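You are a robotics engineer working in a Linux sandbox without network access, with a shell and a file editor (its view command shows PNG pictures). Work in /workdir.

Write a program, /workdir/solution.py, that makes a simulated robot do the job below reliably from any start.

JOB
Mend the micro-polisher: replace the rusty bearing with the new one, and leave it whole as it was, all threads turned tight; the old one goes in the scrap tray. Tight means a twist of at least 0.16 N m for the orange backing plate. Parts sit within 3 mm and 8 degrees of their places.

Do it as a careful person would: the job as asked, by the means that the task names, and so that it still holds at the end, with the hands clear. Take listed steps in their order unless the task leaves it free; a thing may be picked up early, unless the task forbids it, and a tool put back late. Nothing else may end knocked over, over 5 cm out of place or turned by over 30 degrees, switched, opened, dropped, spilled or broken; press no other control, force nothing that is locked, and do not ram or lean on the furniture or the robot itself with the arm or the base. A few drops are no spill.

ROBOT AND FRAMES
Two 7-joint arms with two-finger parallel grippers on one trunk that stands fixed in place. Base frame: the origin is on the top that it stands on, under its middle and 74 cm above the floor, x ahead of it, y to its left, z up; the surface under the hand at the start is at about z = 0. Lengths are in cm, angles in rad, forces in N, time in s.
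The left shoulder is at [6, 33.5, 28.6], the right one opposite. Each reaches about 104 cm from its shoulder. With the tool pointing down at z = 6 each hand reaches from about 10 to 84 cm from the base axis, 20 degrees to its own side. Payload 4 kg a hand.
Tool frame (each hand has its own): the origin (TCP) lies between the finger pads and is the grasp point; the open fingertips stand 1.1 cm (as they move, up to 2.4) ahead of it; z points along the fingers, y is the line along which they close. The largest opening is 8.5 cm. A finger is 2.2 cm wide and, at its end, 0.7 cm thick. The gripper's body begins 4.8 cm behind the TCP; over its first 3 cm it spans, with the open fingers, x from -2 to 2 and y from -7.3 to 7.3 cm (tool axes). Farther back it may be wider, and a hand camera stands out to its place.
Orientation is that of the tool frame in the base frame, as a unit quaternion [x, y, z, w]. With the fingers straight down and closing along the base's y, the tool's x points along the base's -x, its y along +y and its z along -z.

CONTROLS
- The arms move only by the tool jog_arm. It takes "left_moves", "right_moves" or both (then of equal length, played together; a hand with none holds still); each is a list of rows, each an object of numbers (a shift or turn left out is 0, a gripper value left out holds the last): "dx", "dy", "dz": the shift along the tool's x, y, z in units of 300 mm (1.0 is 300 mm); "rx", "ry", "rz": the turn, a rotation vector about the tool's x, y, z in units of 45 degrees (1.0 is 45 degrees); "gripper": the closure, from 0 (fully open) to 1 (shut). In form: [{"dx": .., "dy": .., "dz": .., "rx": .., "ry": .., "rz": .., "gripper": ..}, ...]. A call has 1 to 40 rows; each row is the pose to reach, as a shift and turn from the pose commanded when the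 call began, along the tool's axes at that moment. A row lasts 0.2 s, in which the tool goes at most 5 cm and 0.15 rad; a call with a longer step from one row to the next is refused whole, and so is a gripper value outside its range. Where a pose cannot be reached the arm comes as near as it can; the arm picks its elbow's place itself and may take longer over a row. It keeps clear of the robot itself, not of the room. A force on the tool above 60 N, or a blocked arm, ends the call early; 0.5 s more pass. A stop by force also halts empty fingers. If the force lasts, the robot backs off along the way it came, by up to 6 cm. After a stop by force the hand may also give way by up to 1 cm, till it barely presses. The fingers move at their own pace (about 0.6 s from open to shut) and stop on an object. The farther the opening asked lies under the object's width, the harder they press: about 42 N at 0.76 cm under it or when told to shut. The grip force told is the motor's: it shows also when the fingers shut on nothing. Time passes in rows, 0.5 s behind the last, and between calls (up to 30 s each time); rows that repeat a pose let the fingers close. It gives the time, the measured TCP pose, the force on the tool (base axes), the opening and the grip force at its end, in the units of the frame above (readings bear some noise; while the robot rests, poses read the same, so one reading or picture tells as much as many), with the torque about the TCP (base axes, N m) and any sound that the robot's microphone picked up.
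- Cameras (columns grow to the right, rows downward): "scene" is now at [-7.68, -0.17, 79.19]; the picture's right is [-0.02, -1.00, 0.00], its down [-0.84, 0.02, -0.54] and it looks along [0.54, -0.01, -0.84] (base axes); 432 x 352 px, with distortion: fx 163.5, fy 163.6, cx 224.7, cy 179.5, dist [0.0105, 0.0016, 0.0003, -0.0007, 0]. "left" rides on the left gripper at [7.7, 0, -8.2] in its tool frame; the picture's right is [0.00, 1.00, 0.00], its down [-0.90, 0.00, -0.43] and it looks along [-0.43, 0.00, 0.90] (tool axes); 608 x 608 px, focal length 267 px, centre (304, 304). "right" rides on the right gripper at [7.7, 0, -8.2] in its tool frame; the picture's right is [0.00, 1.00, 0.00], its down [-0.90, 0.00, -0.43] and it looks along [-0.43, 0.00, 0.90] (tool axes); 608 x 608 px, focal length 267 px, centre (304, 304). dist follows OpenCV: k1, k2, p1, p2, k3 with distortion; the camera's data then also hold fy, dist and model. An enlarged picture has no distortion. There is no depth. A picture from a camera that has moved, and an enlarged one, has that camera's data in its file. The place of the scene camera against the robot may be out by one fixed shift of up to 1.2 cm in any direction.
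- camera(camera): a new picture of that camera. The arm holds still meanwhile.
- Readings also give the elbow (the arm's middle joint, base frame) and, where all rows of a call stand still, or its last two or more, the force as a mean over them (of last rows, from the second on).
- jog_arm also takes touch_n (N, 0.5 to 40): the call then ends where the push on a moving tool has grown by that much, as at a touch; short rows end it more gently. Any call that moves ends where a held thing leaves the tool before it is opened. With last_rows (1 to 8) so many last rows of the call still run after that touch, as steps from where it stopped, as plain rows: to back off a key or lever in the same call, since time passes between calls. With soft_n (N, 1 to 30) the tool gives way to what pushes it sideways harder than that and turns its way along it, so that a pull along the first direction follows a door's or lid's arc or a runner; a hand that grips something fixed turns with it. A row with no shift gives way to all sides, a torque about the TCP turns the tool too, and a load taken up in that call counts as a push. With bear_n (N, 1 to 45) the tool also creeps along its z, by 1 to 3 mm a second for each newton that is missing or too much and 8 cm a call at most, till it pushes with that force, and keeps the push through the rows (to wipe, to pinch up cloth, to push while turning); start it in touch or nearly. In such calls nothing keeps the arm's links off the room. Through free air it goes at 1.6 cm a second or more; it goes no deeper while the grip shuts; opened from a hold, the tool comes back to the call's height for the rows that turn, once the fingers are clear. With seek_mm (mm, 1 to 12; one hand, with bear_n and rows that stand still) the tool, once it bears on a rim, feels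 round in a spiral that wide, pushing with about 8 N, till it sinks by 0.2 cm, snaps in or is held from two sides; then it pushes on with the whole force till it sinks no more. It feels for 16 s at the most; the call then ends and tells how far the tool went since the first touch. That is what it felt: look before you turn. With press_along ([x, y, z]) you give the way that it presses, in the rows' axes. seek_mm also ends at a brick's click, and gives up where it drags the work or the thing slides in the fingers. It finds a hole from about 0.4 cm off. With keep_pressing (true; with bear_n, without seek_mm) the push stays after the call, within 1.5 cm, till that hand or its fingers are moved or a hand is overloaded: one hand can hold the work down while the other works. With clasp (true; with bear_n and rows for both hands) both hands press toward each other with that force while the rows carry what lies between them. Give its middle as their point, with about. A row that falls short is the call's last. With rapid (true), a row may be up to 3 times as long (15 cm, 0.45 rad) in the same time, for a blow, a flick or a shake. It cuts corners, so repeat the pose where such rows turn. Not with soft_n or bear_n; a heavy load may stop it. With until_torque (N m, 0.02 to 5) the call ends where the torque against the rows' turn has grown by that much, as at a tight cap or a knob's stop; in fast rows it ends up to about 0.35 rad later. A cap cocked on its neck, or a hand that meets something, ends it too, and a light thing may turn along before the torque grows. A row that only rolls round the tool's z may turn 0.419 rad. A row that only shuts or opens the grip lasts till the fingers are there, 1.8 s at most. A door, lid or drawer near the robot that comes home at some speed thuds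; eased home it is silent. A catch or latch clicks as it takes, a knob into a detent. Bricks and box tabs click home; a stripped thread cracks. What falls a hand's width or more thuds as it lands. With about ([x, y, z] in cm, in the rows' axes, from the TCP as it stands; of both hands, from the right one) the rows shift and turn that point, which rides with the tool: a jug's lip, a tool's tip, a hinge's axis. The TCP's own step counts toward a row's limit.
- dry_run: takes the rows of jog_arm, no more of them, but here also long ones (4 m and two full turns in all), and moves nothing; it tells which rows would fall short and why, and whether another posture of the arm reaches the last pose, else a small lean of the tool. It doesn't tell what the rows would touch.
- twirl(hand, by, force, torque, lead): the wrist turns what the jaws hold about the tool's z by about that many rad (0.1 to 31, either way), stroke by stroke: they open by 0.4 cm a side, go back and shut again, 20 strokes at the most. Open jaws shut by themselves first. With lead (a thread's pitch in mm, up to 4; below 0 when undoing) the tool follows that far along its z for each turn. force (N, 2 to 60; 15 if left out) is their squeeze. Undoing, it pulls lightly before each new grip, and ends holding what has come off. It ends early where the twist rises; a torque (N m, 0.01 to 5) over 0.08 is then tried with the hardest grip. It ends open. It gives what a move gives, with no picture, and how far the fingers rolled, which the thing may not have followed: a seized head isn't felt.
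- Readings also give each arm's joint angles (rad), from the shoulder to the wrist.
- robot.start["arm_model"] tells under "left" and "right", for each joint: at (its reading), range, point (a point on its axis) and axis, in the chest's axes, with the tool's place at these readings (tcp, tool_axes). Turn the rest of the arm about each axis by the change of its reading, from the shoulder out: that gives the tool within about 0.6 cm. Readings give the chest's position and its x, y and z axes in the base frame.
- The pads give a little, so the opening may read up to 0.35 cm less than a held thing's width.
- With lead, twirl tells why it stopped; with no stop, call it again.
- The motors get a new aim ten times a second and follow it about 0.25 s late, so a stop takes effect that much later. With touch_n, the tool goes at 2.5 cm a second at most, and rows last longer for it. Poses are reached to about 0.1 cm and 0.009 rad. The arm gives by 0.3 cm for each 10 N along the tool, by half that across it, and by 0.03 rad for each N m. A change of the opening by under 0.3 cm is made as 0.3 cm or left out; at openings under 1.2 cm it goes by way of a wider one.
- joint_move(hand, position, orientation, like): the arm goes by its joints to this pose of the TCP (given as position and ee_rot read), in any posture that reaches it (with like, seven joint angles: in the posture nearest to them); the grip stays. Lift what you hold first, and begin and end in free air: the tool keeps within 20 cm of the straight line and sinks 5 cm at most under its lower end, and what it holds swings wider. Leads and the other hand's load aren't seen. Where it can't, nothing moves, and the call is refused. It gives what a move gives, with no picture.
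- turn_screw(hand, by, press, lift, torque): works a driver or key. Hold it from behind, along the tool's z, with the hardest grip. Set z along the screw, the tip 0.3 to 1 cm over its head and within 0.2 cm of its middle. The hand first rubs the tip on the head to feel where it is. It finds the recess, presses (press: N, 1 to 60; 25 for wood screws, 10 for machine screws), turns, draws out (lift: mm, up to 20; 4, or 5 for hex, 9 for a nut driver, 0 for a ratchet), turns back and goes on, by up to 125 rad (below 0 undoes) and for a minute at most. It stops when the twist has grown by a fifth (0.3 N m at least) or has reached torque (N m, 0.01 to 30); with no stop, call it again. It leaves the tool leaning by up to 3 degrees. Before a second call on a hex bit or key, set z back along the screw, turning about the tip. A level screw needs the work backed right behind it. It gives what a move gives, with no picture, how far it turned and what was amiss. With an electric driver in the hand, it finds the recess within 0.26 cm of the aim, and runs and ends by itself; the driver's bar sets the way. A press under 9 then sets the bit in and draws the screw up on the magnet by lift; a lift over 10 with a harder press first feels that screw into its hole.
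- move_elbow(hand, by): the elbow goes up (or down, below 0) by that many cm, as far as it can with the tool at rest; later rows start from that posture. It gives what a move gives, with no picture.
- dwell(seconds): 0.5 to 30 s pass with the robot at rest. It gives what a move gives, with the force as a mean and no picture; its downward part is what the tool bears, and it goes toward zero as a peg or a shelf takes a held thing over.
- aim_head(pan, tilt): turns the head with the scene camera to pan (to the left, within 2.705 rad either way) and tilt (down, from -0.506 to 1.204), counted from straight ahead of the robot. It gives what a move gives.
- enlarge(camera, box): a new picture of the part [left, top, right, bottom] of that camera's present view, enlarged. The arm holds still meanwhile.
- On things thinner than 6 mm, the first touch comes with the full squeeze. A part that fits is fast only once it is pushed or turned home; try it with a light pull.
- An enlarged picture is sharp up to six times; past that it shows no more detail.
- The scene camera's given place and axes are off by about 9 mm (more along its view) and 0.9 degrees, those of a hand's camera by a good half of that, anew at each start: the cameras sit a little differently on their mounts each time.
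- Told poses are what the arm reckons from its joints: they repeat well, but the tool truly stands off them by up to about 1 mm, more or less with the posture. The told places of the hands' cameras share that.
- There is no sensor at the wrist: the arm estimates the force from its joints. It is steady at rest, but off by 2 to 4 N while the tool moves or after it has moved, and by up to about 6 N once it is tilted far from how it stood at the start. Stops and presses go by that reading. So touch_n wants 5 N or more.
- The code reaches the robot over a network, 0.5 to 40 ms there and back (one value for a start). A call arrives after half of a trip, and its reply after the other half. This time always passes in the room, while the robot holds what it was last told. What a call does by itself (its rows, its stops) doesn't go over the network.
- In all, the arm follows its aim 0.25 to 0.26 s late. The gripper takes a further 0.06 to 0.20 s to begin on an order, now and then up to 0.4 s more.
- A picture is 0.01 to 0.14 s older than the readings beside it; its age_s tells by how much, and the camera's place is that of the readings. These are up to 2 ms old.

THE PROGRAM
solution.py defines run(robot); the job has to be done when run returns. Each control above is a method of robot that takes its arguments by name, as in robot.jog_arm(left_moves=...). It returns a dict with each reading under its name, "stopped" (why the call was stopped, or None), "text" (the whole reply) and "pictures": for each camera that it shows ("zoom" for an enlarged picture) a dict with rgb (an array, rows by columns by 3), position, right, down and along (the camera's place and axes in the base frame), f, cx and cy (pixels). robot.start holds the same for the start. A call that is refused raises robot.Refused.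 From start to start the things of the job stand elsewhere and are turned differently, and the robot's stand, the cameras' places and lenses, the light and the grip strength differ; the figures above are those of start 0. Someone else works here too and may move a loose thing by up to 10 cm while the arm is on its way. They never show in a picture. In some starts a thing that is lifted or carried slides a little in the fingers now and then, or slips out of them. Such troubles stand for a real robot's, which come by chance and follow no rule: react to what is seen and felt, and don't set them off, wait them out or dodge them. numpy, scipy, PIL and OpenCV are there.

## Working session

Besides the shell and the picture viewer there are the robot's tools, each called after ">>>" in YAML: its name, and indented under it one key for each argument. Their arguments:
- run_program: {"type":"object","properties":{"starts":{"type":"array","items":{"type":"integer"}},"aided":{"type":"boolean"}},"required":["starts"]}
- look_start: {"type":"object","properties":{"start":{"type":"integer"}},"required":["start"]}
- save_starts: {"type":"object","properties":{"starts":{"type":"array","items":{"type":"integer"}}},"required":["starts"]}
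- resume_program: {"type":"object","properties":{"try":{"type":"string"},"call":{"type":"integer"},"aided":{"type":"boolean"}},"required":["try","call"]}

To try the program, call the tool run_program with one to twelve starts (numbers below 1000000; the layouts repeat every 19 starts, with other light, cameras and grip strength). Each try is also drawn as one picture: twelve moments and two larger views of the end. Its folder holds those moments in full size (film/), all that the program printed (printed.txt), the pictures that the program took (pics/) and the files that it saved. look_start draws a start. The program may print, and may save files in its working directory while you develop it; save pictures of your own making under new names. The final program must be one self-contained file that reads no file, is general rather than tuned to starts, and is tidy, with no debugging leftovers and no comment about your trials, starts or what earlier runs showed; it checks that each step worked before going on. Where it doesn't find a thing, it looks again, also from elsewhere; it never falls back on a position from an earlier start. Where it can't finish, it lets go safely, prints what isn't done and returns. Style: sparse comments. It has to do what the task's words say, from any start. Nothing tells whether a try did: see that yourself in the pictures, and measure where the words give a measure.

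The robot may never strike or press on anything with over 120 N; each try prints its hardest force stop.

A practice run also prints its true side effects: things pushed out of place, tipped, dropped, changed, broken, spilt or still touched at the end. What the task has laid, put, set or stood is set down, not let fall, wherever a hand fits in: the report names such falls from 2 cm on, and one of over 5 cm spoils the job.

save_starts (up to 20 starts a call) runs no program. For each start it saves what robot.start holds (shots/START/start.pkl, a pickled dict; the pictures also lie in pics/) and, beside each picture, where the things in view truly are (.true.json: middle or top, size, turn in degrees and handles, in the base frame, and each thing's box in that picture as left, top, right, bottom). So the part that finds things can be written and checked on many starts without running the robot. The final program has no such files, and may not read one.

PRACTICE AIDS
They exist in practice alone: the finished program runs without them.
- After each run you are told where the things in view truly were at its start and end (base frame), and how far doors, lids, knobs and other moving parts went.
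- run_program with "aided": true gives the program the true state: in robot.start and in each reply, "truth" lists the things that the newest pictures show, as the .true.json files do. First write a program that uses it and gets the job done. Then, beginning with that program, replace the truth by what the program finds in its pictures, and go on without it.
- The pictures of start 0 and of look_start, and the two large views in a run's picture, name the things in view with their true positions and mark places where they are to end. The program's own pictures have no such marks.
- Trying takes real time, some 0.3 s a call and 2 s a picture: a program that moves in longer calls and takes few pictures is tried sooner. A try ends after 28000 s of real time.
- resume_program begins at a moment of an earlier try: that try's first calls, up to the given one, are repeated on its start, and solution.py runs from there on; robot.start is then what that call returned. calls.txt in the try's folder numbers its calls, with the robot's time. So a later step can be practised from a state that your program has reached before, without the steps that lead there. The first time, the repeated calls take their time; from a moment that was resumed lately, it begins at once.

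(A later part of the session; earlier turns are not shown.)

```bash
cd /workdir; ls runs/017_start1 runs/017_start1/pics | head -80; grep -n "" runs/017_start1/log.txt | tail -75 | cut -c1-230; cat tmp/v.py
```

```text
runs/017_start1:
calls.txt
film
film.png
log.txt
pics
printed.txt
seen.pkl
solution.py

runs/017_start1/pics:
000_left.json
000_left.png
000_right.json
000_right.png
000_scene.json
000_scene.png
007_left.json
007_left.png
008_right.json
008_right.png
011_left.json
011_left.png
012_right.json
012_right.png
023_zoom.json
023_zoom.png
025_zoom.json
025_zoom.png
028_zoom.json
028_zoom.png
030_zoom.json
030_zoom.png
032_zoom.json
032_zoom.png
052_zoom.json
052_zoom.png
075_zoom.json
075_zoom.png
146_zoom.json
146_zoom.png
165_zoom.json
165_zoom.png
184_zoom.json
184_zoom.png
203_zoom.json
203_zoom.png
223_zoom.json
223_zoom.png
141: 136 r 258 grip 5.4 -> [49.97 -7.18 14.56] h0.74 j7 0.13 el [ 29 -23  63] F[-0.5 -0.9  0.4] T-0.09 op 5.40/0 
142: 137 r 258 n1 -> [50.28 -7.58 15.54] h0.74 j7 0.14 el [ 28 -23  63] F[ 0.5 -1.9 -1.6] T-0.04 op 5.40/0 
143: 138 r 261 n10 touch=7 -> [50.28 -7.63 10.96] h0.74 j7 0.14 el [ 30 -22  61] F[ 2.3  0.4 -1. ] T-0.06 op 5.40/0 
144: 139 r 262 n1 -> [50.3  -7.66 10.85] h0.74 j7 0.14 el [ 30 -22  61] F[ 1.   0.1 -1.4] T-0.04 op 5.40/0 
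145: 140 r 263 grip 0.0 -> [50.33 -7.65 10.86] h0.74 j7 0.14 el [ 30 -22  61] F[ 2.9 -4.5 -1.9] T0.03 op 3.81/34 
146: 141 r 268 n19 -> [50.31 -7.6  16.59] h0.74 j7 0.15 el [ 28 -23  63] F[-0.4 -1.9 -3.4] T-0.13 op 3.81/33 
147: 142 r 269 n1 -> [50.27 -7.6  19.86] h0.74 j7 0.15 el [ 27 -24  64] F[ 1.4  0.  -1.5] T-0.12 op 3.81/34 
148: 143 r 272 n5 -> [ 61.   -20.93  19.95] h0.74 j7 0.47 el [ 33 -30  61] F[ 0.3 -0.9 -2.7] T-0.06 op 3.81/34 
149: 144 r 273 n4 -> [ 60.96 -20.95   6.42] h0.74 j7 0.45 el [ 37 -29  56] F[ 0.9 -0.6 -2.4] T-0.22 op 3.81/34 
150: 145 r 275 n7 touch=7 -> [ 60.89 -20.96   3.4 ] h0.74 j7 0.45 el [ 39 -28  55] F[ 0.   0.2 -1.6] T-0.12 op 3.81/34 
151: 146 r 277 n10 touch=5 -> [ 60.97 -20.97   2.45] h0.74 j7 0.45 el [ 39 -28  54] F[ 0.7 -1.2 -0.6] T-0.13 op 3.81/34 row 10 (right hand): TOUCH by as much as was 
152: 147 r 279 grip 5.4 -> [ 60.97 -20.97   2.49] h0.74 j7 0.45 el [ 39 -28  54] F[ 0.8 -1.3 -0.4] T-0.13 op 5.40/0 
153: 148 r 280 n2 -> [ 60.88 -20.98   6.46] h0.74 j7 0.45 el [ 37 -29  56] F[ 1.9 -0.7 -0.8] T-0.02 op 5.40/0 
154:# === off dust seal
155: 149 r 282 n4 -> [ 61.   -21.03  19.88] h0.74 j7 0.47 el [ 33 -30  61] F[ 0.3 -0.8 -1.8] T-0.12 op 5.40/0 
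156: 150 r 283 n5 -> [49.77 -7.27 19.95] h0.75 j7 0.14 el [ 27 -24  64] F[ 0.8 -1.6 -1. ] T-0.06 op 5.40/0 
157: 151 r 285 n2 -> [49.82 -7.31 14.54] h0.75 j7 0.13 el [ 29 -23  63] F[ 0.4 -0.3 -3. ] T-0.08 op 5.40/0 
158:# inspect 152 dust seal [49.91 -7.49  8.4 ] yaw -17.7 tilt 0.0 sc 0.47 err [ 0.01 -0.09 -0.05] true yaw -17.0 tilt 0
159: 153 r 286 grip 5.0 -> [49.82 -7.3  14.57] h0.75 j7 0.13 el [ 29 -23  63] F[ 0.3 -0.3 -3.1] T-0.11 op 5.01/0 
160: 154 r 287 n1 -> [49.93 -7.29 15.61] h0.75 j7 0.13 el [ 28 -23  63] F[ 0.4 -2.1 -2.5] T-0.30 op 5.01/0 
161: 155 r 290 n12 touch=7 -> [49.9  -7.26 10.12] h0.75 j7 0.12 el [ 30 -22  61] F[ 0.4  0.1 -0.4] T0.00 op 5.01/0 
162: 156 r 290 n1 -> [49.88 -7.28 10.01] h0.75 j7 0.12 el [ 31 -22  61] F[ 0.7 -0.2 -0.3] T-0.01 op 5.01/0 
163: 157 r 292 grip 0.0 -> [49.92 -7.35 10.06] h0.74 j7 0.12 el [ 31 -22  61] F[ 0.5 -3.6  1.8] T-0.02 op 3.39/34 
164: 158 r 296 n20 -> [49.89 -7.32 15.78] h0.75 j7 0.14 el [ 28 -23  63] F[ 0.2 -1.  -1.2] T-0.15 op 3.39/33 
165: 159 r 297 n3 -> [49.84 -7.32 16.6 ] h0.75 j7 0.14 el [ 28 -24  63] F[-0.1 -0.2 -0.5] T-0.09 op 3.39/34 
166: 160 r 299 n1 -> [49.88 -7.26 19.95] h0.75 j7 0.14 el [ 27 -24  64] F[ 1.  -0.7 -1. ] T-0.05 op 3.39/33 
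167: 161 r 301 n6 -> [ 48.   -28.06  19.9 ] h0.75 j7 0.58 el [ 22 -33  67] F[ 0.4 -1.3 -1.9] T-0.09 op 3.39/34 
168: 162 r 304 n4 -> [ 48.05 -28.1    6.53] h0.75 j7 0.54 el [ 30 -33  63] F[ 0.4 -0.9 -1.1] T-0.09 op 3.39/34 
169: 163 r 305 n6 touch=7 -> [ 48.01 -28.02   3.5 ] h0.75 j7 0.53 el [ 32 -32  61] F[ 1.  -0.6 -0.7] T0.25 op 3.39/33 
170: 164 r 308 n10 touch=5 -> [ 48.   -28.09   2.56] h0.75 j7 0.53 el [ 33 -32  61] F[ 1.7 -1.7 -0.8] T-0.10 op 3.39/34 row 9 (right hand): TOUCH by as much as was a
171: 165 r 309 grip 5.0 -> [ 48.   -28.09   2.59] h0.75 j7 0.52 el [ 33 -32  61] F[ 1.7 -1.7 -0.8] T-0.09 op 5.01/0 
172: 166 r 309 n1 -> [ 47.98 -28.08   6.54] h0.75 j7 0.53 el [ 30 -33  63] F[ 0.1  0.2 -1.4] T-0.10 op 5.01/0 
173:# === off bearing cover
174: 167 r 312 n4 -> [ 47.99 -28.13  19.92] h0.75 j7 0.57 el [ 22 -33  67] F[ 1.  -0.5 -1.2] T0.12 op 5.01/0 
175: 168 r 313 n6 -> [49.92 -7.19 19.93] h0.75 j7 0.13 el [ 27 -24  64] F[ 0.5 -2.1 -0.7] T-0.04 op 5.01/0 
176: 169 r 315 n2 -> [49.92 -7.22 14.55] h0.75 j7 0.12 el [ 29 -23  63] F[ 0.9 -0.2 -1.7] T-0.01 op 5.01/0 
177:# inspect 170 bearing cover [49.84 -7.51  7.5 ] yaw -17.7 tilt 0.0 sc 0.45 err [ 0.04 -0.01  0.  ] true yaw -17.0 tilt 0
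178: 171 r 316 grip 5.9 -> [49.92 -7.23 14.59] h0.74 j7 0.12 el [ 29 -23  63] F[ 0.2 -1.3  0.1] T0.00 op 5.88/0 
179: 172 r 317 n1 -> [49.92 -7.23 15.62] h0.74 j7 0.12 el [ 28 -24  63] F[ 1.  -0.8  0. ] T0.01 op 5.88/0 
180: 173 r 320 n14 touch=7 -> [49.92 -7.19  8.67] h0.74 j7 0.10 el [ 31 -22  60] F[-1.1 -0.9 -1.8] T-0.12 op 5.88/0 
181: 174 r 321 n1 -> [49.93 -7.18  8.63] h0.74 j7 0.10 el [ 31 -22  60] F[ 0.7 -2.3 -1.4] T-0.06 op 5.88/0 
182: 175 r 322 grip 0.0 -> [49.98 -7.24  8.67] h0.74 j7 0.10 el [ 31 -22  60] F[ 2.2 -2.8 -0.4] T-0.06 op 4.28/34 
183: 176 r 327 n20 -> [49.91 -7.23 14.58] h0.74 j7 0.11 el [ 29 -23  63] F[ 1.5 -1.1 -2.8] T-0.11 op 4.28/34 
184: 177 r 329 n7 -> [49.89 -7.25 16.65] h0.74 j7 0.12 el [ 28 -24  63] F[ 0.3 -1.5 -1.6] T-0.27 op 4.28/33 
185: 178 r 329 n1 -> [49.85 -7.18 20.02] h0.74 j7 0.12 el [ 27 -24  64] F[ 0.7 -1.3 -2.6] T-0.15 op 4.28/33 
186: 179 r 331 n6 -> [ 33.99 -23.03  19.98] h0.74 j7 0.37 el [ 11 -33  70] F[ 0.9 -0.9 -1.3] T-0.01 op 4.28/34 
187: 180 r 332 n4 -> [ 33.97 -22.97   6.48] h0.74 j7 0.26 el [ 24 -29  66] F[ 0.8 -0.8 -1. ] T-0.13 op 4.28/34 
188: 181 r 334 n6 touch=7 -> [ 33.95 -22.97   3.47] h0.74 j7 0.24 el [ 27 -28  65] F[-0.4 -0.7 -0.6] T-0.18 op 4.28/33 
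189: 182 r 336 n10 touch=5 -> [ 34.03 -22.98   2.59] h0.74 j7 0.24 el [ 28 -27  64] F[ 1.  -0.1 -1.2] T-0.24 op 4.28/34 row 9 (right hand): TOUCH by as much as was a
190: 183 r 338 grip 5.9 -> [ 34.04 -22.98   2.61] h0.74 j7 0.24 el [ 28 -27  64] F[ 1.1 -0.1 -0.9] T-0.25 op 5.88/0 
191: 184 r 338 n1 -> [ 34.   -22.97   6.57] h0.74 j7 0.26 el [ 24 -29  67] F[ 1.2 -0.5 -1.9] T-0.13 op 5.88/0 
192:# === off rusty bearing
193: 185 r 340 n4 -> [ 33.94 -22.96  20.08] h0.74 j7 0.36 el [ 11 -33  70] F[-0.1 -1.4 -1.6] T0.07 op 5.88/0 
194: 186 r 342 n6 -> [49.8  -7.11 20.02] h0.74 j7 0.11 el [ 27 -24  64] F[ 0.8  0.2 -1.1] T0.01 op 5.88/0 
195: 187 r 342 n2 -> [49.86 -7.14 14.65] h0.75 j7 0.10 el [ 29 -24  62] F[-0.7 -1.1 -2.2] T-0.04 op 5.88/0 
196:# inspect 188 rusty bearing [49.9  -7.53  7.  ] yaw -17.7 tilt 0.0 sc 0.44 err [ 0.   -0.03  0.  ] true yaw -17.0 tilt 0
197: 189 r 344 grip 4.6 -> [49.85 -7.1  14.68] h0.75 j7 0.10 el [ 29 -24  62] F[-0.5 -1.  -2.1] T-0.05 op 4.59/0 
198: 190 r 344 n1 -> [49.86 -7.15 16.09] h0.75 j7 0.11 el [ 28 -24  63] F[ 0.8 -0.5 -1.4] T0.00 op 4.59/0 
199: 191 r 348 n15 touch=7 -> [49.86 -7.17  8.72] h0.75 j7 0.09 el [ 31 -22  60] F[ 1.2 -0.6 -0.9] T0.00 op 4.59/0 
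200: 192 r 349 n1 -> [49.85 -7.17  8.61] h0.75 j7 0.09 el [ 32 -22  60] F[ 0.3 -1.8 -1.8] T0.01 op 4.59/0 
201: 193 r 350 grip 0.0 -> [50.01 -7.36  8.66] h0.75 j7 0.08 el [ 31 -22  60] F[ 1.4 -2.1  1.3] T0.07 op 3.00/34 
202: 194 r 355 n20 -> [49.41 -7.21 13.95] h0.75 j7 0.09 el [ 29 -23  62] F[ -2.5  -0.2 -25.9] T-0.17 op 1.01/34 
203: 195 r 356 n9 -> [50.42 -7.06 17.38] h0.74 j7 0.11 el [ 28 -24  63] F[ 0.4 -1.  -2. ] T0.06 op 0.00/28 row 8 (right hand): the held thing left the t
204: 196 r 358 grip 4.6 -> [50.4  -7.03 17.38] h0.74 j7 0.11 el [ 28 -24  63] F[ 0.5 -0.3 -2.1] T0.05 op 4.65/0 
205: 197 r 359 n1 -> [49.93 -7.27 16.07] h0.75 j7 0.11 el [ 29 -24  63] F[ 0.4 -1.4 -1.6] T0.04 op 4.65/0 
206: 198 r 362 n15 touch=7 -> [49.94 -7.2   9.95] h0.75 j7 0.09 el [ 31 -22  61] F[ 0.2  0.4 -0.3] T-0.07 op 4.65/0 row 15 (right hand): TOUCH by as much as was 
207: 199 r 363 grip 4.6 -> [49.95 -7.22  9.93] h0.75 j7 0.09 el [ 31 -23  61] F[ 0.2 -0.4 -0.6] T-0.04 op 4.65/0 
208: 200 r 364 n2 -> [49.92 -7.25 16.08] h0.74 j7 0.10 el [ 29 -24  63] F[ 0.7 -1.  -1.9] T0.00 op 4.65/0 
209: 201 r 368 n15 touch=7 -> [49.9  -7.18  9.82] h0.74 j7 0.08 el [ 31 -23  61] F[-1.1  0.   1.3] T-0.20 op 4.65/0 row 15 (right hand): TOUCH by as much as was 
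210: 202 r 369 grip 4.6 -> [49.92 -7.21  9.82] h0.74 j7 0.08 el [ 31 -23  61] F[-0.7  0.5  1.2] T-0.19 op 4.65/0 
211: 203 r 370 n2 -> [49.91 -7.24 16.  ] h0.74 j7 0.10 el [ 28 -24  63] F[ 0.3 -0.1 -2.1] T-0.01 op 4.65/0 
212: 204 r 373 n15 touch=7 -> [50.04 -7.19  9.8 ] h0.74 j7 0.08 el [ 31 -22  61] F[ 1.3 -1.3  1. ] T-0.09 op 4.65/0 row 15 (right hand): TOUCH by as much as was 
213: 205 r 374 grip 4.6 -> [50.   -7.2   9.81] h0.74 j7 0.08 el [ 31 -22  61] F[ 2.7 -1.4  1.3] T-0.08 op 4.68/1 
214: 206 r 375 n2 -> [49.85 -7.32 16.01] h0.75 j7 0.11 el [ 29 -24  63] F[ 1.4 -0.9 -1.4] T-0.23 op 4.65/0 
215: 207 r 379 n15 touch=7 -> [49.87 -7.25  9.82] h0.75 j7 0.09 el [ 31 -23  61] F[ 0.7 -0.9 -0.1] T-0.05 op 4.65/0 row 15 (right hand): TOUCH by as much as was 
import cv2,glob,numpy as np,sys
# v.py run pattern [cols] [size] [first] [last]
f=sorted(glob.glob(f'runs/{sys.argv[1]}*/pics/*{sys.argv[2]}*.png'))
cols=int(sys.argv[3]) if len(sys.argv)>3 else 3
sz=int(sys.argv[4]) if len(sys.argv)>4 else 500
if len(sys.argv)>5: f=f[int(sys.argv[5]):int(sys.argv[6]) if len(sys.argv)>6 else None]
im=[]
for x in f:
    a=cv2.resize(cv2.imread(x),(sz,sz),interpolation=cv2.INTER_AREA); cv2.putText(a,x.split('/')[-1][:-4],(4,16),0,.5,(0,255,0),1); im.append(a)
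while len(im)%cols: im.append(im[0]*0)
cv2.imwrite('tmp/v.png',np.vstack([np.hstack(im[i:i+cols]) for i in range(0,len(im),cols)]))
```

View /workdir/runs/017_start1/film.png

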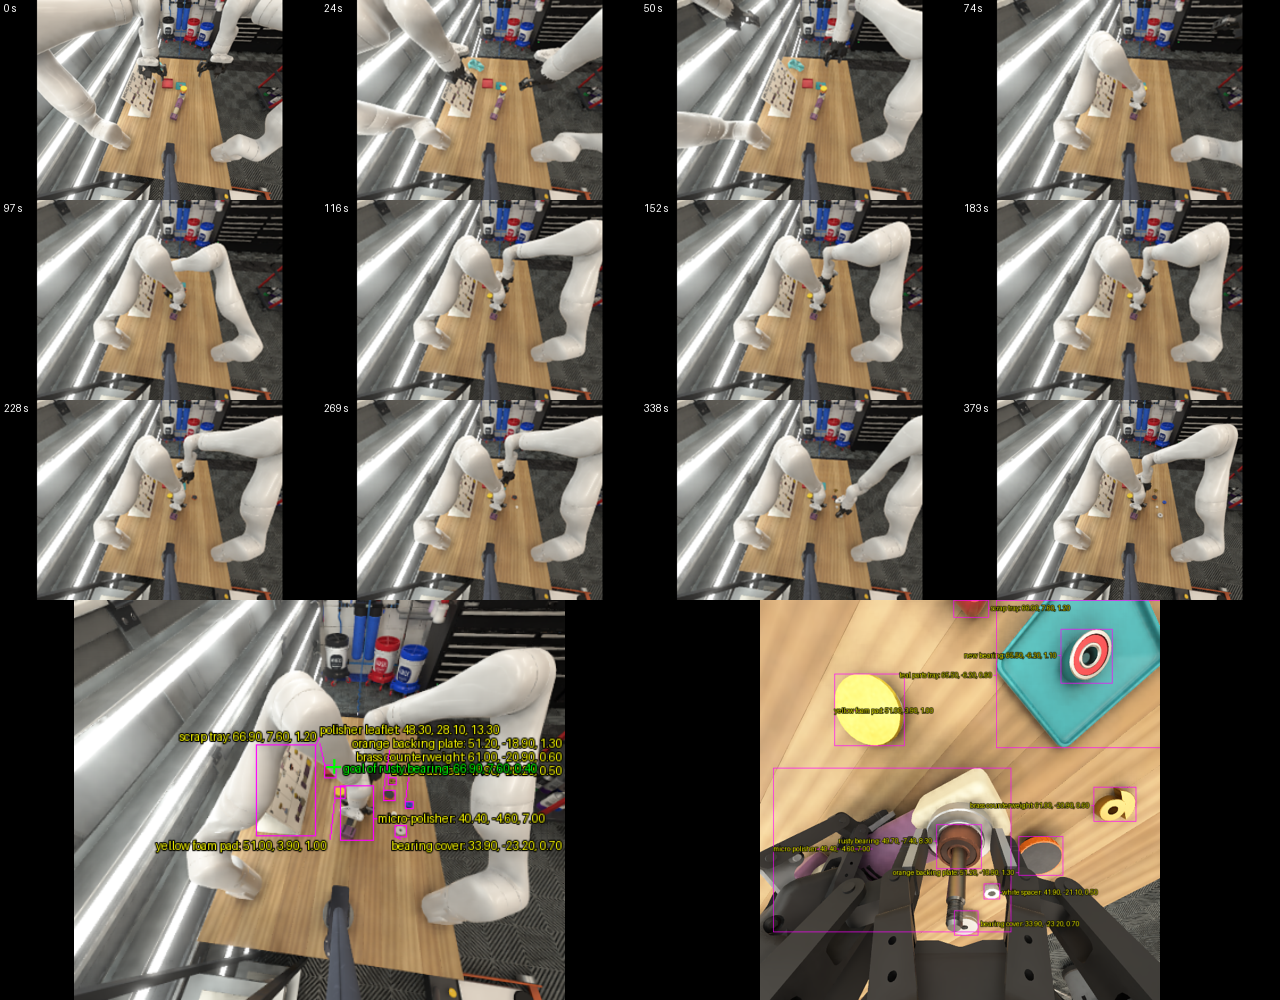

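```bash
cd /workdir; python tmp/v.py 017 zoom 4 400 4; tail -5 runs/017_start1/calls.txt | cut -c1-200; sed -n 20,140p runs/017_start1/log.txt | cut -c1-170
```

```text
203 369.5 s jog_arm
204 373.1 s jog_arm
205 374.0 s jog_arm
206 375.1 s jog_arm
207 378.6 s jog_arm
# cal [49.33 -6.8  14.58] yaw 0.0 tilt 0.0 sc 0.62 (([49.8, -7.2, 14.2]), -16.0, 0)
  21 r 43 n8 -> [44.01 -7.73 23.23] h0.53 j7 -0.06 el [ 20 -24  67] F[ 0.9 -0.1 -1.7] T-0.13 op 8.51/0 
# cal [49.45 -7.36 14.7 ] yaw 0.0 tilt 0.0 sc 0.65 (([49.8, -7.2, 14.2]), -16.0, 0)
  23 r 46 n8 -> [49.84 -7.78 20.15] h1.63 j7 0.98 el [ 28 -26  64] F[-0.7 -0.8 -1.7] T0.15 op 8.51/0 
# cal [49.82 -7.9  14.6 ] yaw 0.0 tilt 0.0 sc 0.54 (([49.8, -7.2, 14.2]), -16.0, 0)
  25 r 48 n8 -> [50.84 -9.48 20.21] h0.53 j7 0.04 el [ 26 -23  64] F[-0.2 -1.7 -1.4] T0.07 op 8.51/0 
# cal [49.21 -7.41 14.58] yaw 0.0 tilt 0.0 sc 0.60 (([49.8, -7.2, 14.2]), -16.0, 0)
# calibrated right [ 0.   -0.29 -0.3 ] [ 0.07 -0.34 -0.37] [49.86 -7.24] [ 0.32  0.19 -0.53 -0.05  0.54 -0.01 -0.27 -0.62 -0.07  0.41  0.01 -0.72 -0.74  0.15 -0.74 -0.8 ]
  27 r 50 n5 -> [50.82 -9.51 38.02] h0.53 j7 0.04 el [ 23 -25  66] F[-0.8 -0.8 -1. ] T-0.07 op 8.51/0 
  28 r 51 grip 8.5 -> [50.82 -9.5  37.98] h0.53 j7 0.04 el [ 23 -25  66] F[-0.9 -0.9 -0.6] T-0.08 op 8.51/0 
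  29 r 54 swing -> [ 47.99 -34.99  58.  ] h-0.00 j7 0.11 el [ -6 -33  69] F[ 0.6 -1.  -2.1] T0.13 op 8.51/0 
  30 l 54 grip 8.5 -> [47.96 35.   57.98] h-0.00 j7 -0.12 el [-6 33 69] F[-0.1  1.7  0.7] T-0.22 op 8.51/0 
  31 l 62 swing -> [39.38 -3.92 37.95] h2.84 j7 -2.46 el [13 25 69] F[0.7 1.6 1. ] T-0.34 op 8.51/0 
  32 l 64 n5 -> [39.35 -3.83 19.92] h2.84 j7 -2.33 el [16 20 67] F[ 0.2 -0.4  0. ] T-0.13 op 8.51/0 
  33 l 69 n19 touch=12 -> [39.37 -3.89  8.72] h2.84 j7 -2.21 el [19 14 64] F[1.6 0.  0.2] T-0.16 op 8.51/0 
  34 l 72 n13 touch=12 -> [40.79 -4.27  3.98] h2.84 j7 -2.18 el [22 10 61] F[0.6 1.3 0.7] T-0.05 op 8.51/0 
  35 l 72 n1 -> [40.77 -4.38  3.96] h2.84 j7 -2.18 el [22 10 61] F[0.2 1.3 0.6] T-0.07 op 8.51/0 
  36 l 74 grip 0.0 -> [40.72 -4.44  3.99] h2.84 j7 -2.19 el [22 11 61] F[ 0.4 -0.6  0.7] T-0.06 op 5.24/34 
  37 l 76 n8 bear_=38 keep_=True -> [40.89 -4.5   3.33] h2.85 j7 -2.15 el [21 10 60] F[-5.8  6.3 33.4] T0.17 op 5.15/32 
  38 r 79 swing -> [49.87 -7.2  38.02] h0.74 j7 0.21 el [ 23 -24  66] F[-0.4 -0.4 -0.6] T-0.10 op 8.51/0 
  39 r 80 n5 -> [49.87 -7.2  20.06] h0.74 j7 0.22 el [ 26 -22  64] F[ 1.1  0.5 -0.8] T0.01 op 8.51/0 
  40 r 81 n1 -> [49.83 -7.23 18.26] h0.74 j7 0.22 el [ 26 -22  64] F[ 0.4 -0.5 -1.5] T-0.05 op 8.51/0 
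# inspect 41 foam pad [49.92 -7.2  15.2 ] yaw -17.7 tilt 0.0 sc 0.33 err [ 0.12 -0.    0.  ] true yaw -17.0 tilt 0
# === off foam pad
  42 r 82 n1 -> [49.86 -7.24 20.03] h0.74 j7 0.22 el [ 26 -22  64] F[ 0.9 -0.9 -1.6] T-0.01 op 8.51/0 
  43 r 83 n1 -> [49.85 -7.23 20.04] h0.74 j7 0.22 el [ 26 -22  64] F[ 0.7 -1.2 -1.1] T-0.03 op 8.51/0 
  44 r 84 grip 6.9 -> [49.97 -7.25 20.04] h0.74 j7 0.22 el [ 26 -22  64] F[-0.2 -2.  -0.2] T-0.04 op 6.92/0 
  45 r 85 n1 -> [49.92 -7.18 17.05] h0.74 j7 0.21 el [ 27 -22  63] F[ 0.  -1.6 -1. ] T-0.03 op 6.92/0 
  46 r 86 n3 touch=7 -> [49.89 -7.19 15.6 ] h0.74 j7 0.21 el [ 27 -21  63] F[ 0.7 -2.1 -0.4] T0.20 op 6.92/0 
  47 r 86 n1 -> [49.9  -7.17 15.44] h0.74 j7 0.21 el [ 27 -21  63] F[ 0.9 -1.4  0.2] T0.16 op 6.92/0 
  48 r 88 grip 2.5 -> [49.87 -7.17 15.78] h0.74 j7 0.21 el [ 27 -21  63] F[-1.3 -0.8  6.4] T0.16 op 3.08/15 
  49 r 90 n9 -> [49.89 -7.18 17.97] h0.75 j7 0.22 el [ 26 -22  64] F[ 1.1 -0.9 -0.4] T-0.08 op 2.97/16 
  50 r 91 n1 -> [49.84 -7.19 20.08] h0.75 j7 0.22 el [ 26 -22  64] F[ 0.5 -0.6 -1.1] T-0.04 op 2.97/16 
  51 r 92 n3 -> [50.97  4.01 19.99] h0.75 j7 0.05 el [ 28 -16  60] F[ 0.3 -1.1 -1.8] T-0.02 op 2.97/17 
  52 r 93 n4 -> [50.97  3.95  6.29] h0.75 j7 0.05 el [ 32 -13  55] F[ 0.5 -0.8 -1.3] T0.04 op 2.97/16 
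  53 r 95 n6 touch=7 -> [51.    3.96  3.21] h0.75 j7 0.05 el [ 32 -12  54] F[ 0.9  0.1 -0.5] T-0.07 op 2.97/16 
  54 r 97 n10 touch=5 -> [51.04  4.    2.59] h0.75 j7 0.05 el [ 33 -12  53] F[ 1.1 -0.7 -1.2] T-0.03 op 2.97/16 row 7 (right hand): TOUCH by as much as was a
  55 r 98 grip 6.9 -> [51.04  4.    2.61] h0.75 j7 0.05 el [ 33 -12  53] F[ 1.1 -0.7 -1.2] T-0.01 op 6.89/0 
  56 r 99 n1 -> [50.97  3.93  6.26] h0.75 j7 0.05 el [ 32 -13  55] F[-0.8 -0.4 -0.7] T0.09 op 6.89/0 
# === off backing plate
  57 r 100 n4 -> [51.01  3.97 20.02] h0.75 j7 0.05 el [ 28 -16  60] F[-0.5 -0.8 -1. ] T-0.13 op 6.89/0 
  58 r 102 n3 -> [49.88 -7.21 19.89] h0.74 j7 0.20 el [ 26 -23  64] F[ 1.5 -0.8 -0.7] T-0.09 op 6.89/0 
  59 r 103 n1 -> [49.88 -7.22 16.15] h0.74 j7 0.19 el [ 27 -22  63] F[ 0.8 -1.  -0.4] T0.05 op 6.89/0 
# inspect 60 backing plate [49.79 -7.34 13.2 ] yaw -17.7 tilt 0.0 sc 0.58 err [-0.01 -0.04 -0.  ] true yaw -17.0 tilt 0
  61 r 104 grip 6.6 -> [49.84 -7.22 16.13] h0.74 j7 0.19 el [ 27 -22  63] F[ 0.4 -1.  -0.4] T0.05 op 6.55/0 
  62 r 107 n11 -> [49.88 -7.25 16.96] h-0.77 j7 -1.09 el [ 24 -17  63] F[-0.2 -0.9 -1.1] T-0.09 op 6.55/0 
  63 r 110 n6 touch=7 -> [49.86 -7.18 14.16] h-0.76 j7 -1.08 el [ 25 -16  62] F[ 0.2 -0.7 -1. ] T0.04 op 6.55/0 
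  64 r 110 n1 -> [49.86 -7.18 14.03] h-0.76 j7 -1.08 el [ 25 -16  62] F[ 0.4 -0.2 -1. ] T0.06 op 6.55/0 
  65 r 112 grip 0.0 -> [49.74 -7.28 14.04] h-0.76 j7 -1.08 el [ 25 -16  62] F[-0.9 -3.1 -0.1] T0.07 op 5.07/34 
  66 r 115 n13 -> [49.82 -7.34 14.1 ] h1.84 j7 1.11 el [ 30 -25  62] F[-2.3 -2.5  0.5] T-0.05 op 5.07/33 
  67 r 116 grip 6.4 -> [49.81 -7.34 14.12] h1.84 j7 1.11 el [ 30 -25  62] F[-0.4 -0.4  0.9] T-0.03 op 6.44/0 
  68 r 121 n19 -> [49.84 -7.18 14.01] h-0.77 j7 -1.10 el [ 25 -17  62] F[ 0.4 -0.2 -0.4] T-0.15 op 6.44/0 
  69 r 122 grip 0.0 -> [49.8  -7.26 14.11] h-0.77 j7 -1.10 el [ 25 -17  62] F[-2.2 -2.2  2.2] T-0.24 op 5.12/34 
  70 r 125 n13 -> [49.85 -7.3  14.14] h1.84 j7 1.11 el [ 31 -26  62] F[ 0.6 -3.   1.2] T-0.04 op 5.12/34 
  71 r 126 grip 6.4 -> [49.84 -7.19 14.07] h1.84 j7 1.10 el [ 31 -25  62] F[ 1.  -1.2 -0.9] T-0.05 op 6.41/0 
  72 r 131 n19 -> [49.81 -7.18 14.  ] h-0.77 j7 -1.10 el [ 25 -17  62] F[ 1.4 -1.9 -1.4] T-0.06 op 6.41/0 
  73 r 133 grip 0.0 -> [49.8  -7.25 14.07] h-0.76 j7 -1.10 el [ 25 -17  62] F[-2.  -3.3  1.5] T-0.07 op 5.15/34 
  74 r 136 n13 -> [49.84 -7.35 14.09] h1.84 j7 1.10 el [ 31 -26  62] F[-0.7 -3.2  1.2] T0.08 op 5.15/34 
  75 r 137 grip 6.4 -> [49.88 -7.22 14.04] h1.84 j7 1.10 el [ 31 -25  62] F[ 0.9  0.3 -0.2] T0.08 op 6.41/0 
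  76 r 141 n19 -> [49.87 -7.18 14.05] h-0.77 j7 -1.09 el [ 25 -16  62] F[ 1.9 -1.3 -1. ] T0.00 op 6.44/0 
  77 r 143 grip 0.0 -> [49.79 -7.27 14.  ] h-0.77 j7 -1.09 el [ 25 -16  62] F[-3.5 -1.8 -2. ] T0.01 op 5.21/34 
  78 r 146 n13 -> [49.86 -7.31 14.08] h1.84 j7 1.10 el [ 31 -26  62] F[-1.1 -2.8 -1. ] T-0.19 op 5.21/33 
  79 r 147 grip 6.4 -> [49.87 -7.2  14.1 ] h1.84 j7 1.10 el [ 31 -26  62] F[ 1.  -0.8 -1.5] T-0.29 op 6.44/0 
  80 r 152 n19 -> [49.9  -7.16 14.08] h-0.77 j7 -1.09 el [ 25 -16  62] F[ 1.1 -1.3 -0.8] T0.02 op 6.44/0 
  81 r 153 grip 0.0 -> [49.79 -7.27 14.04] h-0.77 j7 -1.09 el [ 25 -16  62] F[-1.4 -2.1 -1.6] T0.03 op 5.15/34 
  82 r 156 n13 -> [49.89 -7.35 14.08] h1.84 j7 1.11 el [ 31 -25  62] F[ 0.5 -4.6  0.5] T0.03 op 5.15/33 
  83 r 158 grip 6.4 -> [49.87 -7.22 14.14] h1.83 j7 1.11 el [ 31 -26  62] F[ 0.4 -1.  -0.7] T-0.14 op 6.36/0 
  84 r 162 n19 -> [49.86 -7.21 14.05] h-0.77 j7 -1.10 el [ 25 -16  62] F[ 0.2 -0.3 -0.7] T-0.25 op 6.41/0 
  85 r 164 grip 0.0 -> [49.81 -7.24 14.08] h-0.77 j7 -1.10 el [ 25 -16  62] F[-3.4 -3.8  3.6] T-0.23 op 5.04/34 
  86 r 167 n13 -> [49.88 -7.34 14.14] h1.84 j7 1.11 el [ 31 -26  62] F[ 1.2 -5.3  1.4] T0.23 op 5.04/34 
  87 r 168 grip 6.4 -> [49.87 -7.21 14.07] h1.83 j7 1.10 el [ 31 -25  62] F[-0.1 -1.2 -0.3] T0.20 op 6.44/0 
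  88 r 172 n19 -> [49.84 -7.26 14.03] h-0.77 j7 -1.10 el [ 25 -17  62] F[ 1.  -0.5 -0.5] T-0.23 op 6.44/0 
  89 r 174 grip 0.0 -> [49.82 -7.3  14.11] h-0.77 j7 -1.10 el [ 25 -17  62] F[-2.4 -3.   1.1] T-0.12 op 5.12/34 
  90 r 177 n13 -> [49.9  -7.33 14.15] h1.84 j7 1.10 el [ 31 -26  62] F[ 1.5 -4.5  1.7] T-0.16 op 5.12/34 
  91 r 178 grip 6.4 -> [49.85 -7.21 14.1 ] h1.83 j7 1.10 el [ 31 -26  62] F[ 0.6 -0.5  0.2] T-0.19 op 6.36/0 
  92 r 183 n19 -> [49.89 -7.22 14.02] h-0.77 j7 -1.09 el [ 25 -16  62] F[-0.1 -1.1  0. ] T-0.22 op 6.36/0 
  93 r 184 grip 0.0 -> [49.83 -7.27 14.1 ] h-0.77 j7 -1.09 el [ 25 -16  62] F[-1.  -3.5  1.6] T-0.21 op 5.15/34 
  94 r 187 n13 -> [49.92 -7.35 14.17] h1.84 j7 1.10 el [ 31 -26  62] F[ 0.2 -5.   0.4] T0.05 op 5.15/33 
  95 r 189 grip 6.4 -> [49.91 -7.36 14.19] h1.84 j7 1.10 el [ 31 -26  62] F[ 0.5 -1.7 -1. ] T0.03 op 6.41/0 
  96 r 193 n19 -> [49.87 -7.18 14.06] h-0.76 j7 -1.10 el [ 25 -17  62] F[ 0.4 -1.7 -1.2] T-0.18 op 6.41/0 
  97 r 195 grip 0.0 -> [49.79 -7.27 14.04] h-0.76 j7 -1.10 el [ 25 -17  62] F[-3.7 -3.1 -0.7] T-0.16 op 5.15/34 
  98 r 198 n13 -> [49.91 -7.41 14.1 ] h1.83 j7 1.10 el [ 31 -26  62] F[-0.2 -3.8  0. ] T0.04 op 5.15/33 
  99 r 199 n12 touch=6 -> [49.91 -7.4  14.1 ] h1.83 j7 1.10 el [ 31 -26  62] F[-0.6 -3.4  0.6] T0.07 op 5.15/34 row 5 (right hand): TOUCH by as much as was a
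 100 r 200 grip 6.4 -> [49.91 -7.2  14.1 ] h1.84 j7 1.10 el [ 31 -26  62] F[ 0.7 -0.9 -0.5] T0.12 op 6.41/0 
 101 r 205 n19 -> [49.88 -6.93 13.99] h-0.75 j7 -1.10 el [ 25 -17  62] F[ 0.5 -1.4 -0.5] T0.08 op 6.41/0 
 102 r 206 n1 -> [49.91 -7.23 14.08] h-0.76 j7 -1.10 el [ 25 -17  62] F[ 2.1 -2.3  0.1] T0.05 op 6.41/0 
 103 r 207 grip 0.0 -> [49.84 -7.29 14.19] h-0.76 j7 -1.11 el [ 25 -17  62] F[-2.8 -2.1  2. ] T0.03 op 5.12/33 
 104 r 210 n13 -> [49.95 -7.36 14.2 ] h1.84 j7 1.10 el [ 31 -26  62] F[-1.5 -4.2  2.7] T-0.15 op 5.12/34 
 105 r 213 n12 touch=6 -> [49.89 -7.12 15.57] h1.84 j7 1.10 el [ 30 -26  62] F[ 0.5 -0.3 -1.7] T-0.10 op 5.12/33 
 106 r 214 n2 -> [49.9  -7.15 19.91] h1.84 j7 1.12 el [ 29 -26  64] F[ 0.3 -0.3 -2.2] T-0.09 op 5.12/34 
 107 r 216 n8 -> [ 50.88 -18.93  19.94] h0.74 j7 0.39 el [ 25 -29  66] F[ 1.3  0.4 -1.4] T-0.12 op 5.12/34 
 108 r 217 n4 -> [ 50.9  -18.87   7.14] h0.74 j7 0.37 el [ 32 -27  62] F[ 0.8 -0.8 -0.9] T-0.15 op 5.12/33 
 109 r 218 n1 -> [ 51.08 -19.04   7.33] h0.74 j7 0.37 el [ 32 -27  61] F[-0.4 -2.  -1. ] T-0.20 op 5.12/34 
 110 r 220 n6 touch=7 -> [ 51.01 -19.     4.32] h0.74 j7 0.37 el [ 33 -27  60] F[ 0.4 -0.5 -1.4] T-0.07 op 5.12/34 
 111 r 222 n10 touch=5 -> [ 51.09 -18.98   3.13] h0.74 j7 0.36 el [ 34 -27  59] F[-0.8 -1.2  1.4] T-0.08 op 5.12/34 
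 112 r 223 grip 6.7 -> [ 51.05 -19.     2.93] h0.74 j7 0.37 el [ 34 -27  59] F[-0.5 -1.5  0.2] T-0.12 op 6.69/0 
 113 r 224 n2 -> [ 51.08 -19.03   7.03] h0.74 j7 0.37 el [ 32 -28  61] F[ 0.2 -1.1 -2.3] T-0.09 op 6.69/0 
 114 r 225 n1 -> [ 51.11 -18.93   7.3 ] h0.74 j7 0.37 el [ 32 -27  62] F[ 0.  -1.9 -2.6] T-0.18 op 6.69/0 
# === off spacer
 115 r 227 n4 -> [ 51.02 -18.87  19.98] h0.74 j7 0.39 el [ 25 -29  66] F[-0.7 -0.4 -0.9] T-0.01 op 6.69/0 
 116 r 228 n3 -> [49.9  -7.14 19.89] h0.74 j7 0.14 el [ 27 -24  64] F[ 0.  -1.5 -1.1] T-0.05 op 6.69/0 
 117 r 230 n2 -> [49.87 -7.13 14.63] h0.74 j7 0.15 el [ 28 -22  63] F[ 0.3 -0.8 -1. ] T-0.06 op 6.69/0 
# inspect 118 spacer [49.87 -7.46 10.5 ] yaw -17.7 tilt 0.0 sc 0.54 err [-0.03 -0.06  0.  ] true yaw -18.0 tilt 0
 119 r 231 grip 3.8 -> [49.87 -7.13 14.65] h0.74 j7 0.15 el [ 28 -22  63] F[ 0.3 -0.8 -0.9] T-0.06 op 3.75/0 
 120 r 232 n1 -> [49.88 -7.14 15.81] h0.74 j7 0.15 el [ 28 -23  63] F[-0.5 -1.3 -1.3] T-0.09 op 3.75/0 
 121 r 235 n7 touch=7 -> [49.89 -7.11 12.2 ] h0.74 j7 0.14 el [ 29 -22  62] F[ 0.3 -1.1 -0.3] T-0.17 op 3.75/0 
 122 r 236 n1 -> [49.86 -7.1  12.11] h0.74 j7 0.14 el [ 29 -22  62] F[ 0.5 -0.8 -1.2] T-0.16 op 3.75/0 
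 123 r 237 grip 0.0 -> [49.96 -7.21 12.14] h0.74 j7 0.14 el [ 29 -22  62] F[ 2.2 -1.6 -0.4] T-0.08 op 2.21/34 
 124 r 241 n16 -> [49.88 -7.15 16.75] h0.74 j7 0.15 el [ 27 -23  63] F[ 0.  -1.2 -2.3] T-0.07 op 2.21/34 
 125 r 242 n1 -> [49.89 -7.1  20.  ] h0.74 j7 0.15 el [ 26 -23  64] F[ 0.6 -1.1 -2.5] T-0.03 op 2.21/34 
 126 r 243 n4 -> [ 41.87 -20.92  19.96] h0.74 j7 0.38 el [ 18 -31  69] F[ 1.  -0.7 -0.7] T0.00 op 2.21/34 
 127 r 245 n4 -> [ 42.02 -20.85   6.55] h0.74 j7 0.33 el [ 27 -28  65] F[ 0.3 -0.9  0.3] T-0.08 op 2.21/34 
 128 r 246 n6 touch=7 -> [ 42.02 -20.96   3.63] h0.74 j7 0.32 el [ 30 -27  63] F[-0.2 -1.3 -0.1] T-0.13 op 2.21/34 
 129 r 249 n10 touch=5 -> [ 42.03 -20.94   2.63] h0.74 j7 0.32 el [ 30 -27  62] F[ 1.3 -0.3 -0.8] T-0.14 op 2.21/34 row 10 (right hand): TOUCH by as much as was 
 130 r 250 grip 3.8 -> [ 42.03 -20.94   2.65] h0.74 j7 0.32 el [ 30 -27  62] F[ 1.2 -0.4 -0.6] T-0.14 op 3.81/0 
 131 r 251 n2 -> [ 42.02 -20.95   6.6 ] h0.74 j7 0.33 el [ 27 -28  64] F[ 0.5 -1.6 -1.8] T-0.07 op 3.81/0 
# === off counterweight
 132 r 252 n4 -> [ 42.04 -20.98  20.01] h0.74 j7 0.37 el [ 18 -31  69] F[ 0.2 -0.9 -0.7] T-0.06 op 3.81/0 
 133 r 254 n4 -> [49.96 -7.26 19.97] h0.74 j7 0.14 el [ 27 -24  64] F[ 1.3 -1.  -0.9] T-0.25 op 3.81/0 
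 134 r 256 n2 -> [49.98 -7.18 14.55] h0.74 j7 0.13 el [ 29 -23  63] F[-0.5 -0.9  0.4] T-0.07 op 3.81/0 
# inspect 135 counterweight [49.87 -7.54  9.5 ] yaw -17.7 tilt 0.0 sc 0.45 err [-0.03 -0.1  -0.05] true yaw -18.0 tilt 0
```

```bash
cd /workdir; python - <<'E'
import cv2,numpy as np,glob
a=cv2.imread('runs/017_start1/pics/011_left.png');b=cv2.imread('runs/017_start1/pics/012_right.png')
c=cv2.imread('runs/017_start1/pics/223_zoom.png');d=cv2.imread('runs/017_start1/pics/052_zoom.png')
print(a.shape,c.shape)
cv2.imwrite('tmp/v.png',np.vstack([np.hstack([cv2.resize(x,(600,600)) for x in p]) for p in ((a,b),(c,d))]))
E
ls runs/017_start1/film; ls runs/00[2-9]* runs/01[0-4]* -d; cat shots/1/pics/*right*.true.json | head -60
```

```text
(608, 608, 3) (608, 608, 3)
00_0s.png
01_24s.png
02_50s.png
03_74s.png
04_97s.png
05_116s.png
06_152s.png
07_183s.png
08_228s.png
09_269s.png
10_338s.png
11_379s.png
runs/002_start16
runs/003_start1
runs/004_start1
runs/005_start1
runs/006_start1
runs/007_start1
runs/008_start1
runs/009_start1
runs/010_start1
runs/011_start1
runs/012_start1
runs/013_start1
runs/014_start1
{"time_s": 0.0, "things": [{"name": "micro-polisher", "centre": [40.4, -4.5, 5.8], "size": [26.8, 5.8, 11.6], "yaw": -16.0, "tilt": 0, "foot_top_z": [0.0, 11.6], "box": [345, 113, 459, 302]}, {"name": "new bearing", "centre": [65.5, -6.2, 1.1], "size": [3.0, 3.0, 1.4], "yaw": 0.0, "tilt": 0, "foot_top_z": [0.4, 1.8], "box": [355, 344, 372, 360]}, {"name": "bearing cover", "centre": [49.8, -7.2, 6.8], "size": [4.3, 4.3, 1.4], "yaw": -16.0, "tilt": 0, "foot_top_z": [6.1, 7.5], "box": [359, 275, 389, 299]}, {"name": "blue dust seal", "centre": [49.8, -7.2, 8.0], "size": [3.4, 3.4, 0.9], "yaw": -16.0, "tilt": 0, "foot_top_z": [7.5, 8.4], "box": [364, 281, 387, 299]}, {"name":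 "brass counterweight", "centre": [50.3, -7.3, 9.0], "size": [3.8, 4.2, 1.1], "yaw": -16.0, "tilt": 0, "foot_top_z": [8.4, 9.5], "box": [361, 285, 384, 306]}, {"name": "white spacer", "centre": [49.8, -7.2, 10.0], "size": [2.2, 2.2, 1.0], "yaw": -16.0, "tilt": 0, "foot_top_z": [9.5, 10.5]}, {"name": "orange backing plate", "centre": [49.8, -7.2, 11.9], "size": [5.2, 5.1, 2.6], "yaw": -16.0, "tilt": 0, "foot_top_z": [10.6, 13.2], "box": [365, 288, 403, 317]}, {"name": "yellow foam pad", "centre": [49.8, -7.2, 14.2], "size": [5.4, 5.3, 2.0], "yaw": -16.0, "tilt": 0, "foot_top_z": [13.2, 15.2], "box": [368, 292, 412, 334]}, {"name": "scrap tray", "top": [66.9, 7.6, 0.4], "size": [11.4, 10.4], "yaw": 3.0}, {"name": "polisher leaflet", "centre": [48.3, 28.1, 13.3], "size": [42.0, 19.3, 26.5], "yaw": 0.0, "tilt": 0, "foot_top_z": [0.0, 26.5], "box": [480, 117, 608, 434]}, {"name": "teal parts tray", "centre": [65.5, -6.2, 0.6], "size": [10.0, 10.0, 1.2], "yaw": 0.0, "tilt": 0, "foot_top_z": [0.0, 1.2], "box": [336, 328, 391, 371]}]}
```

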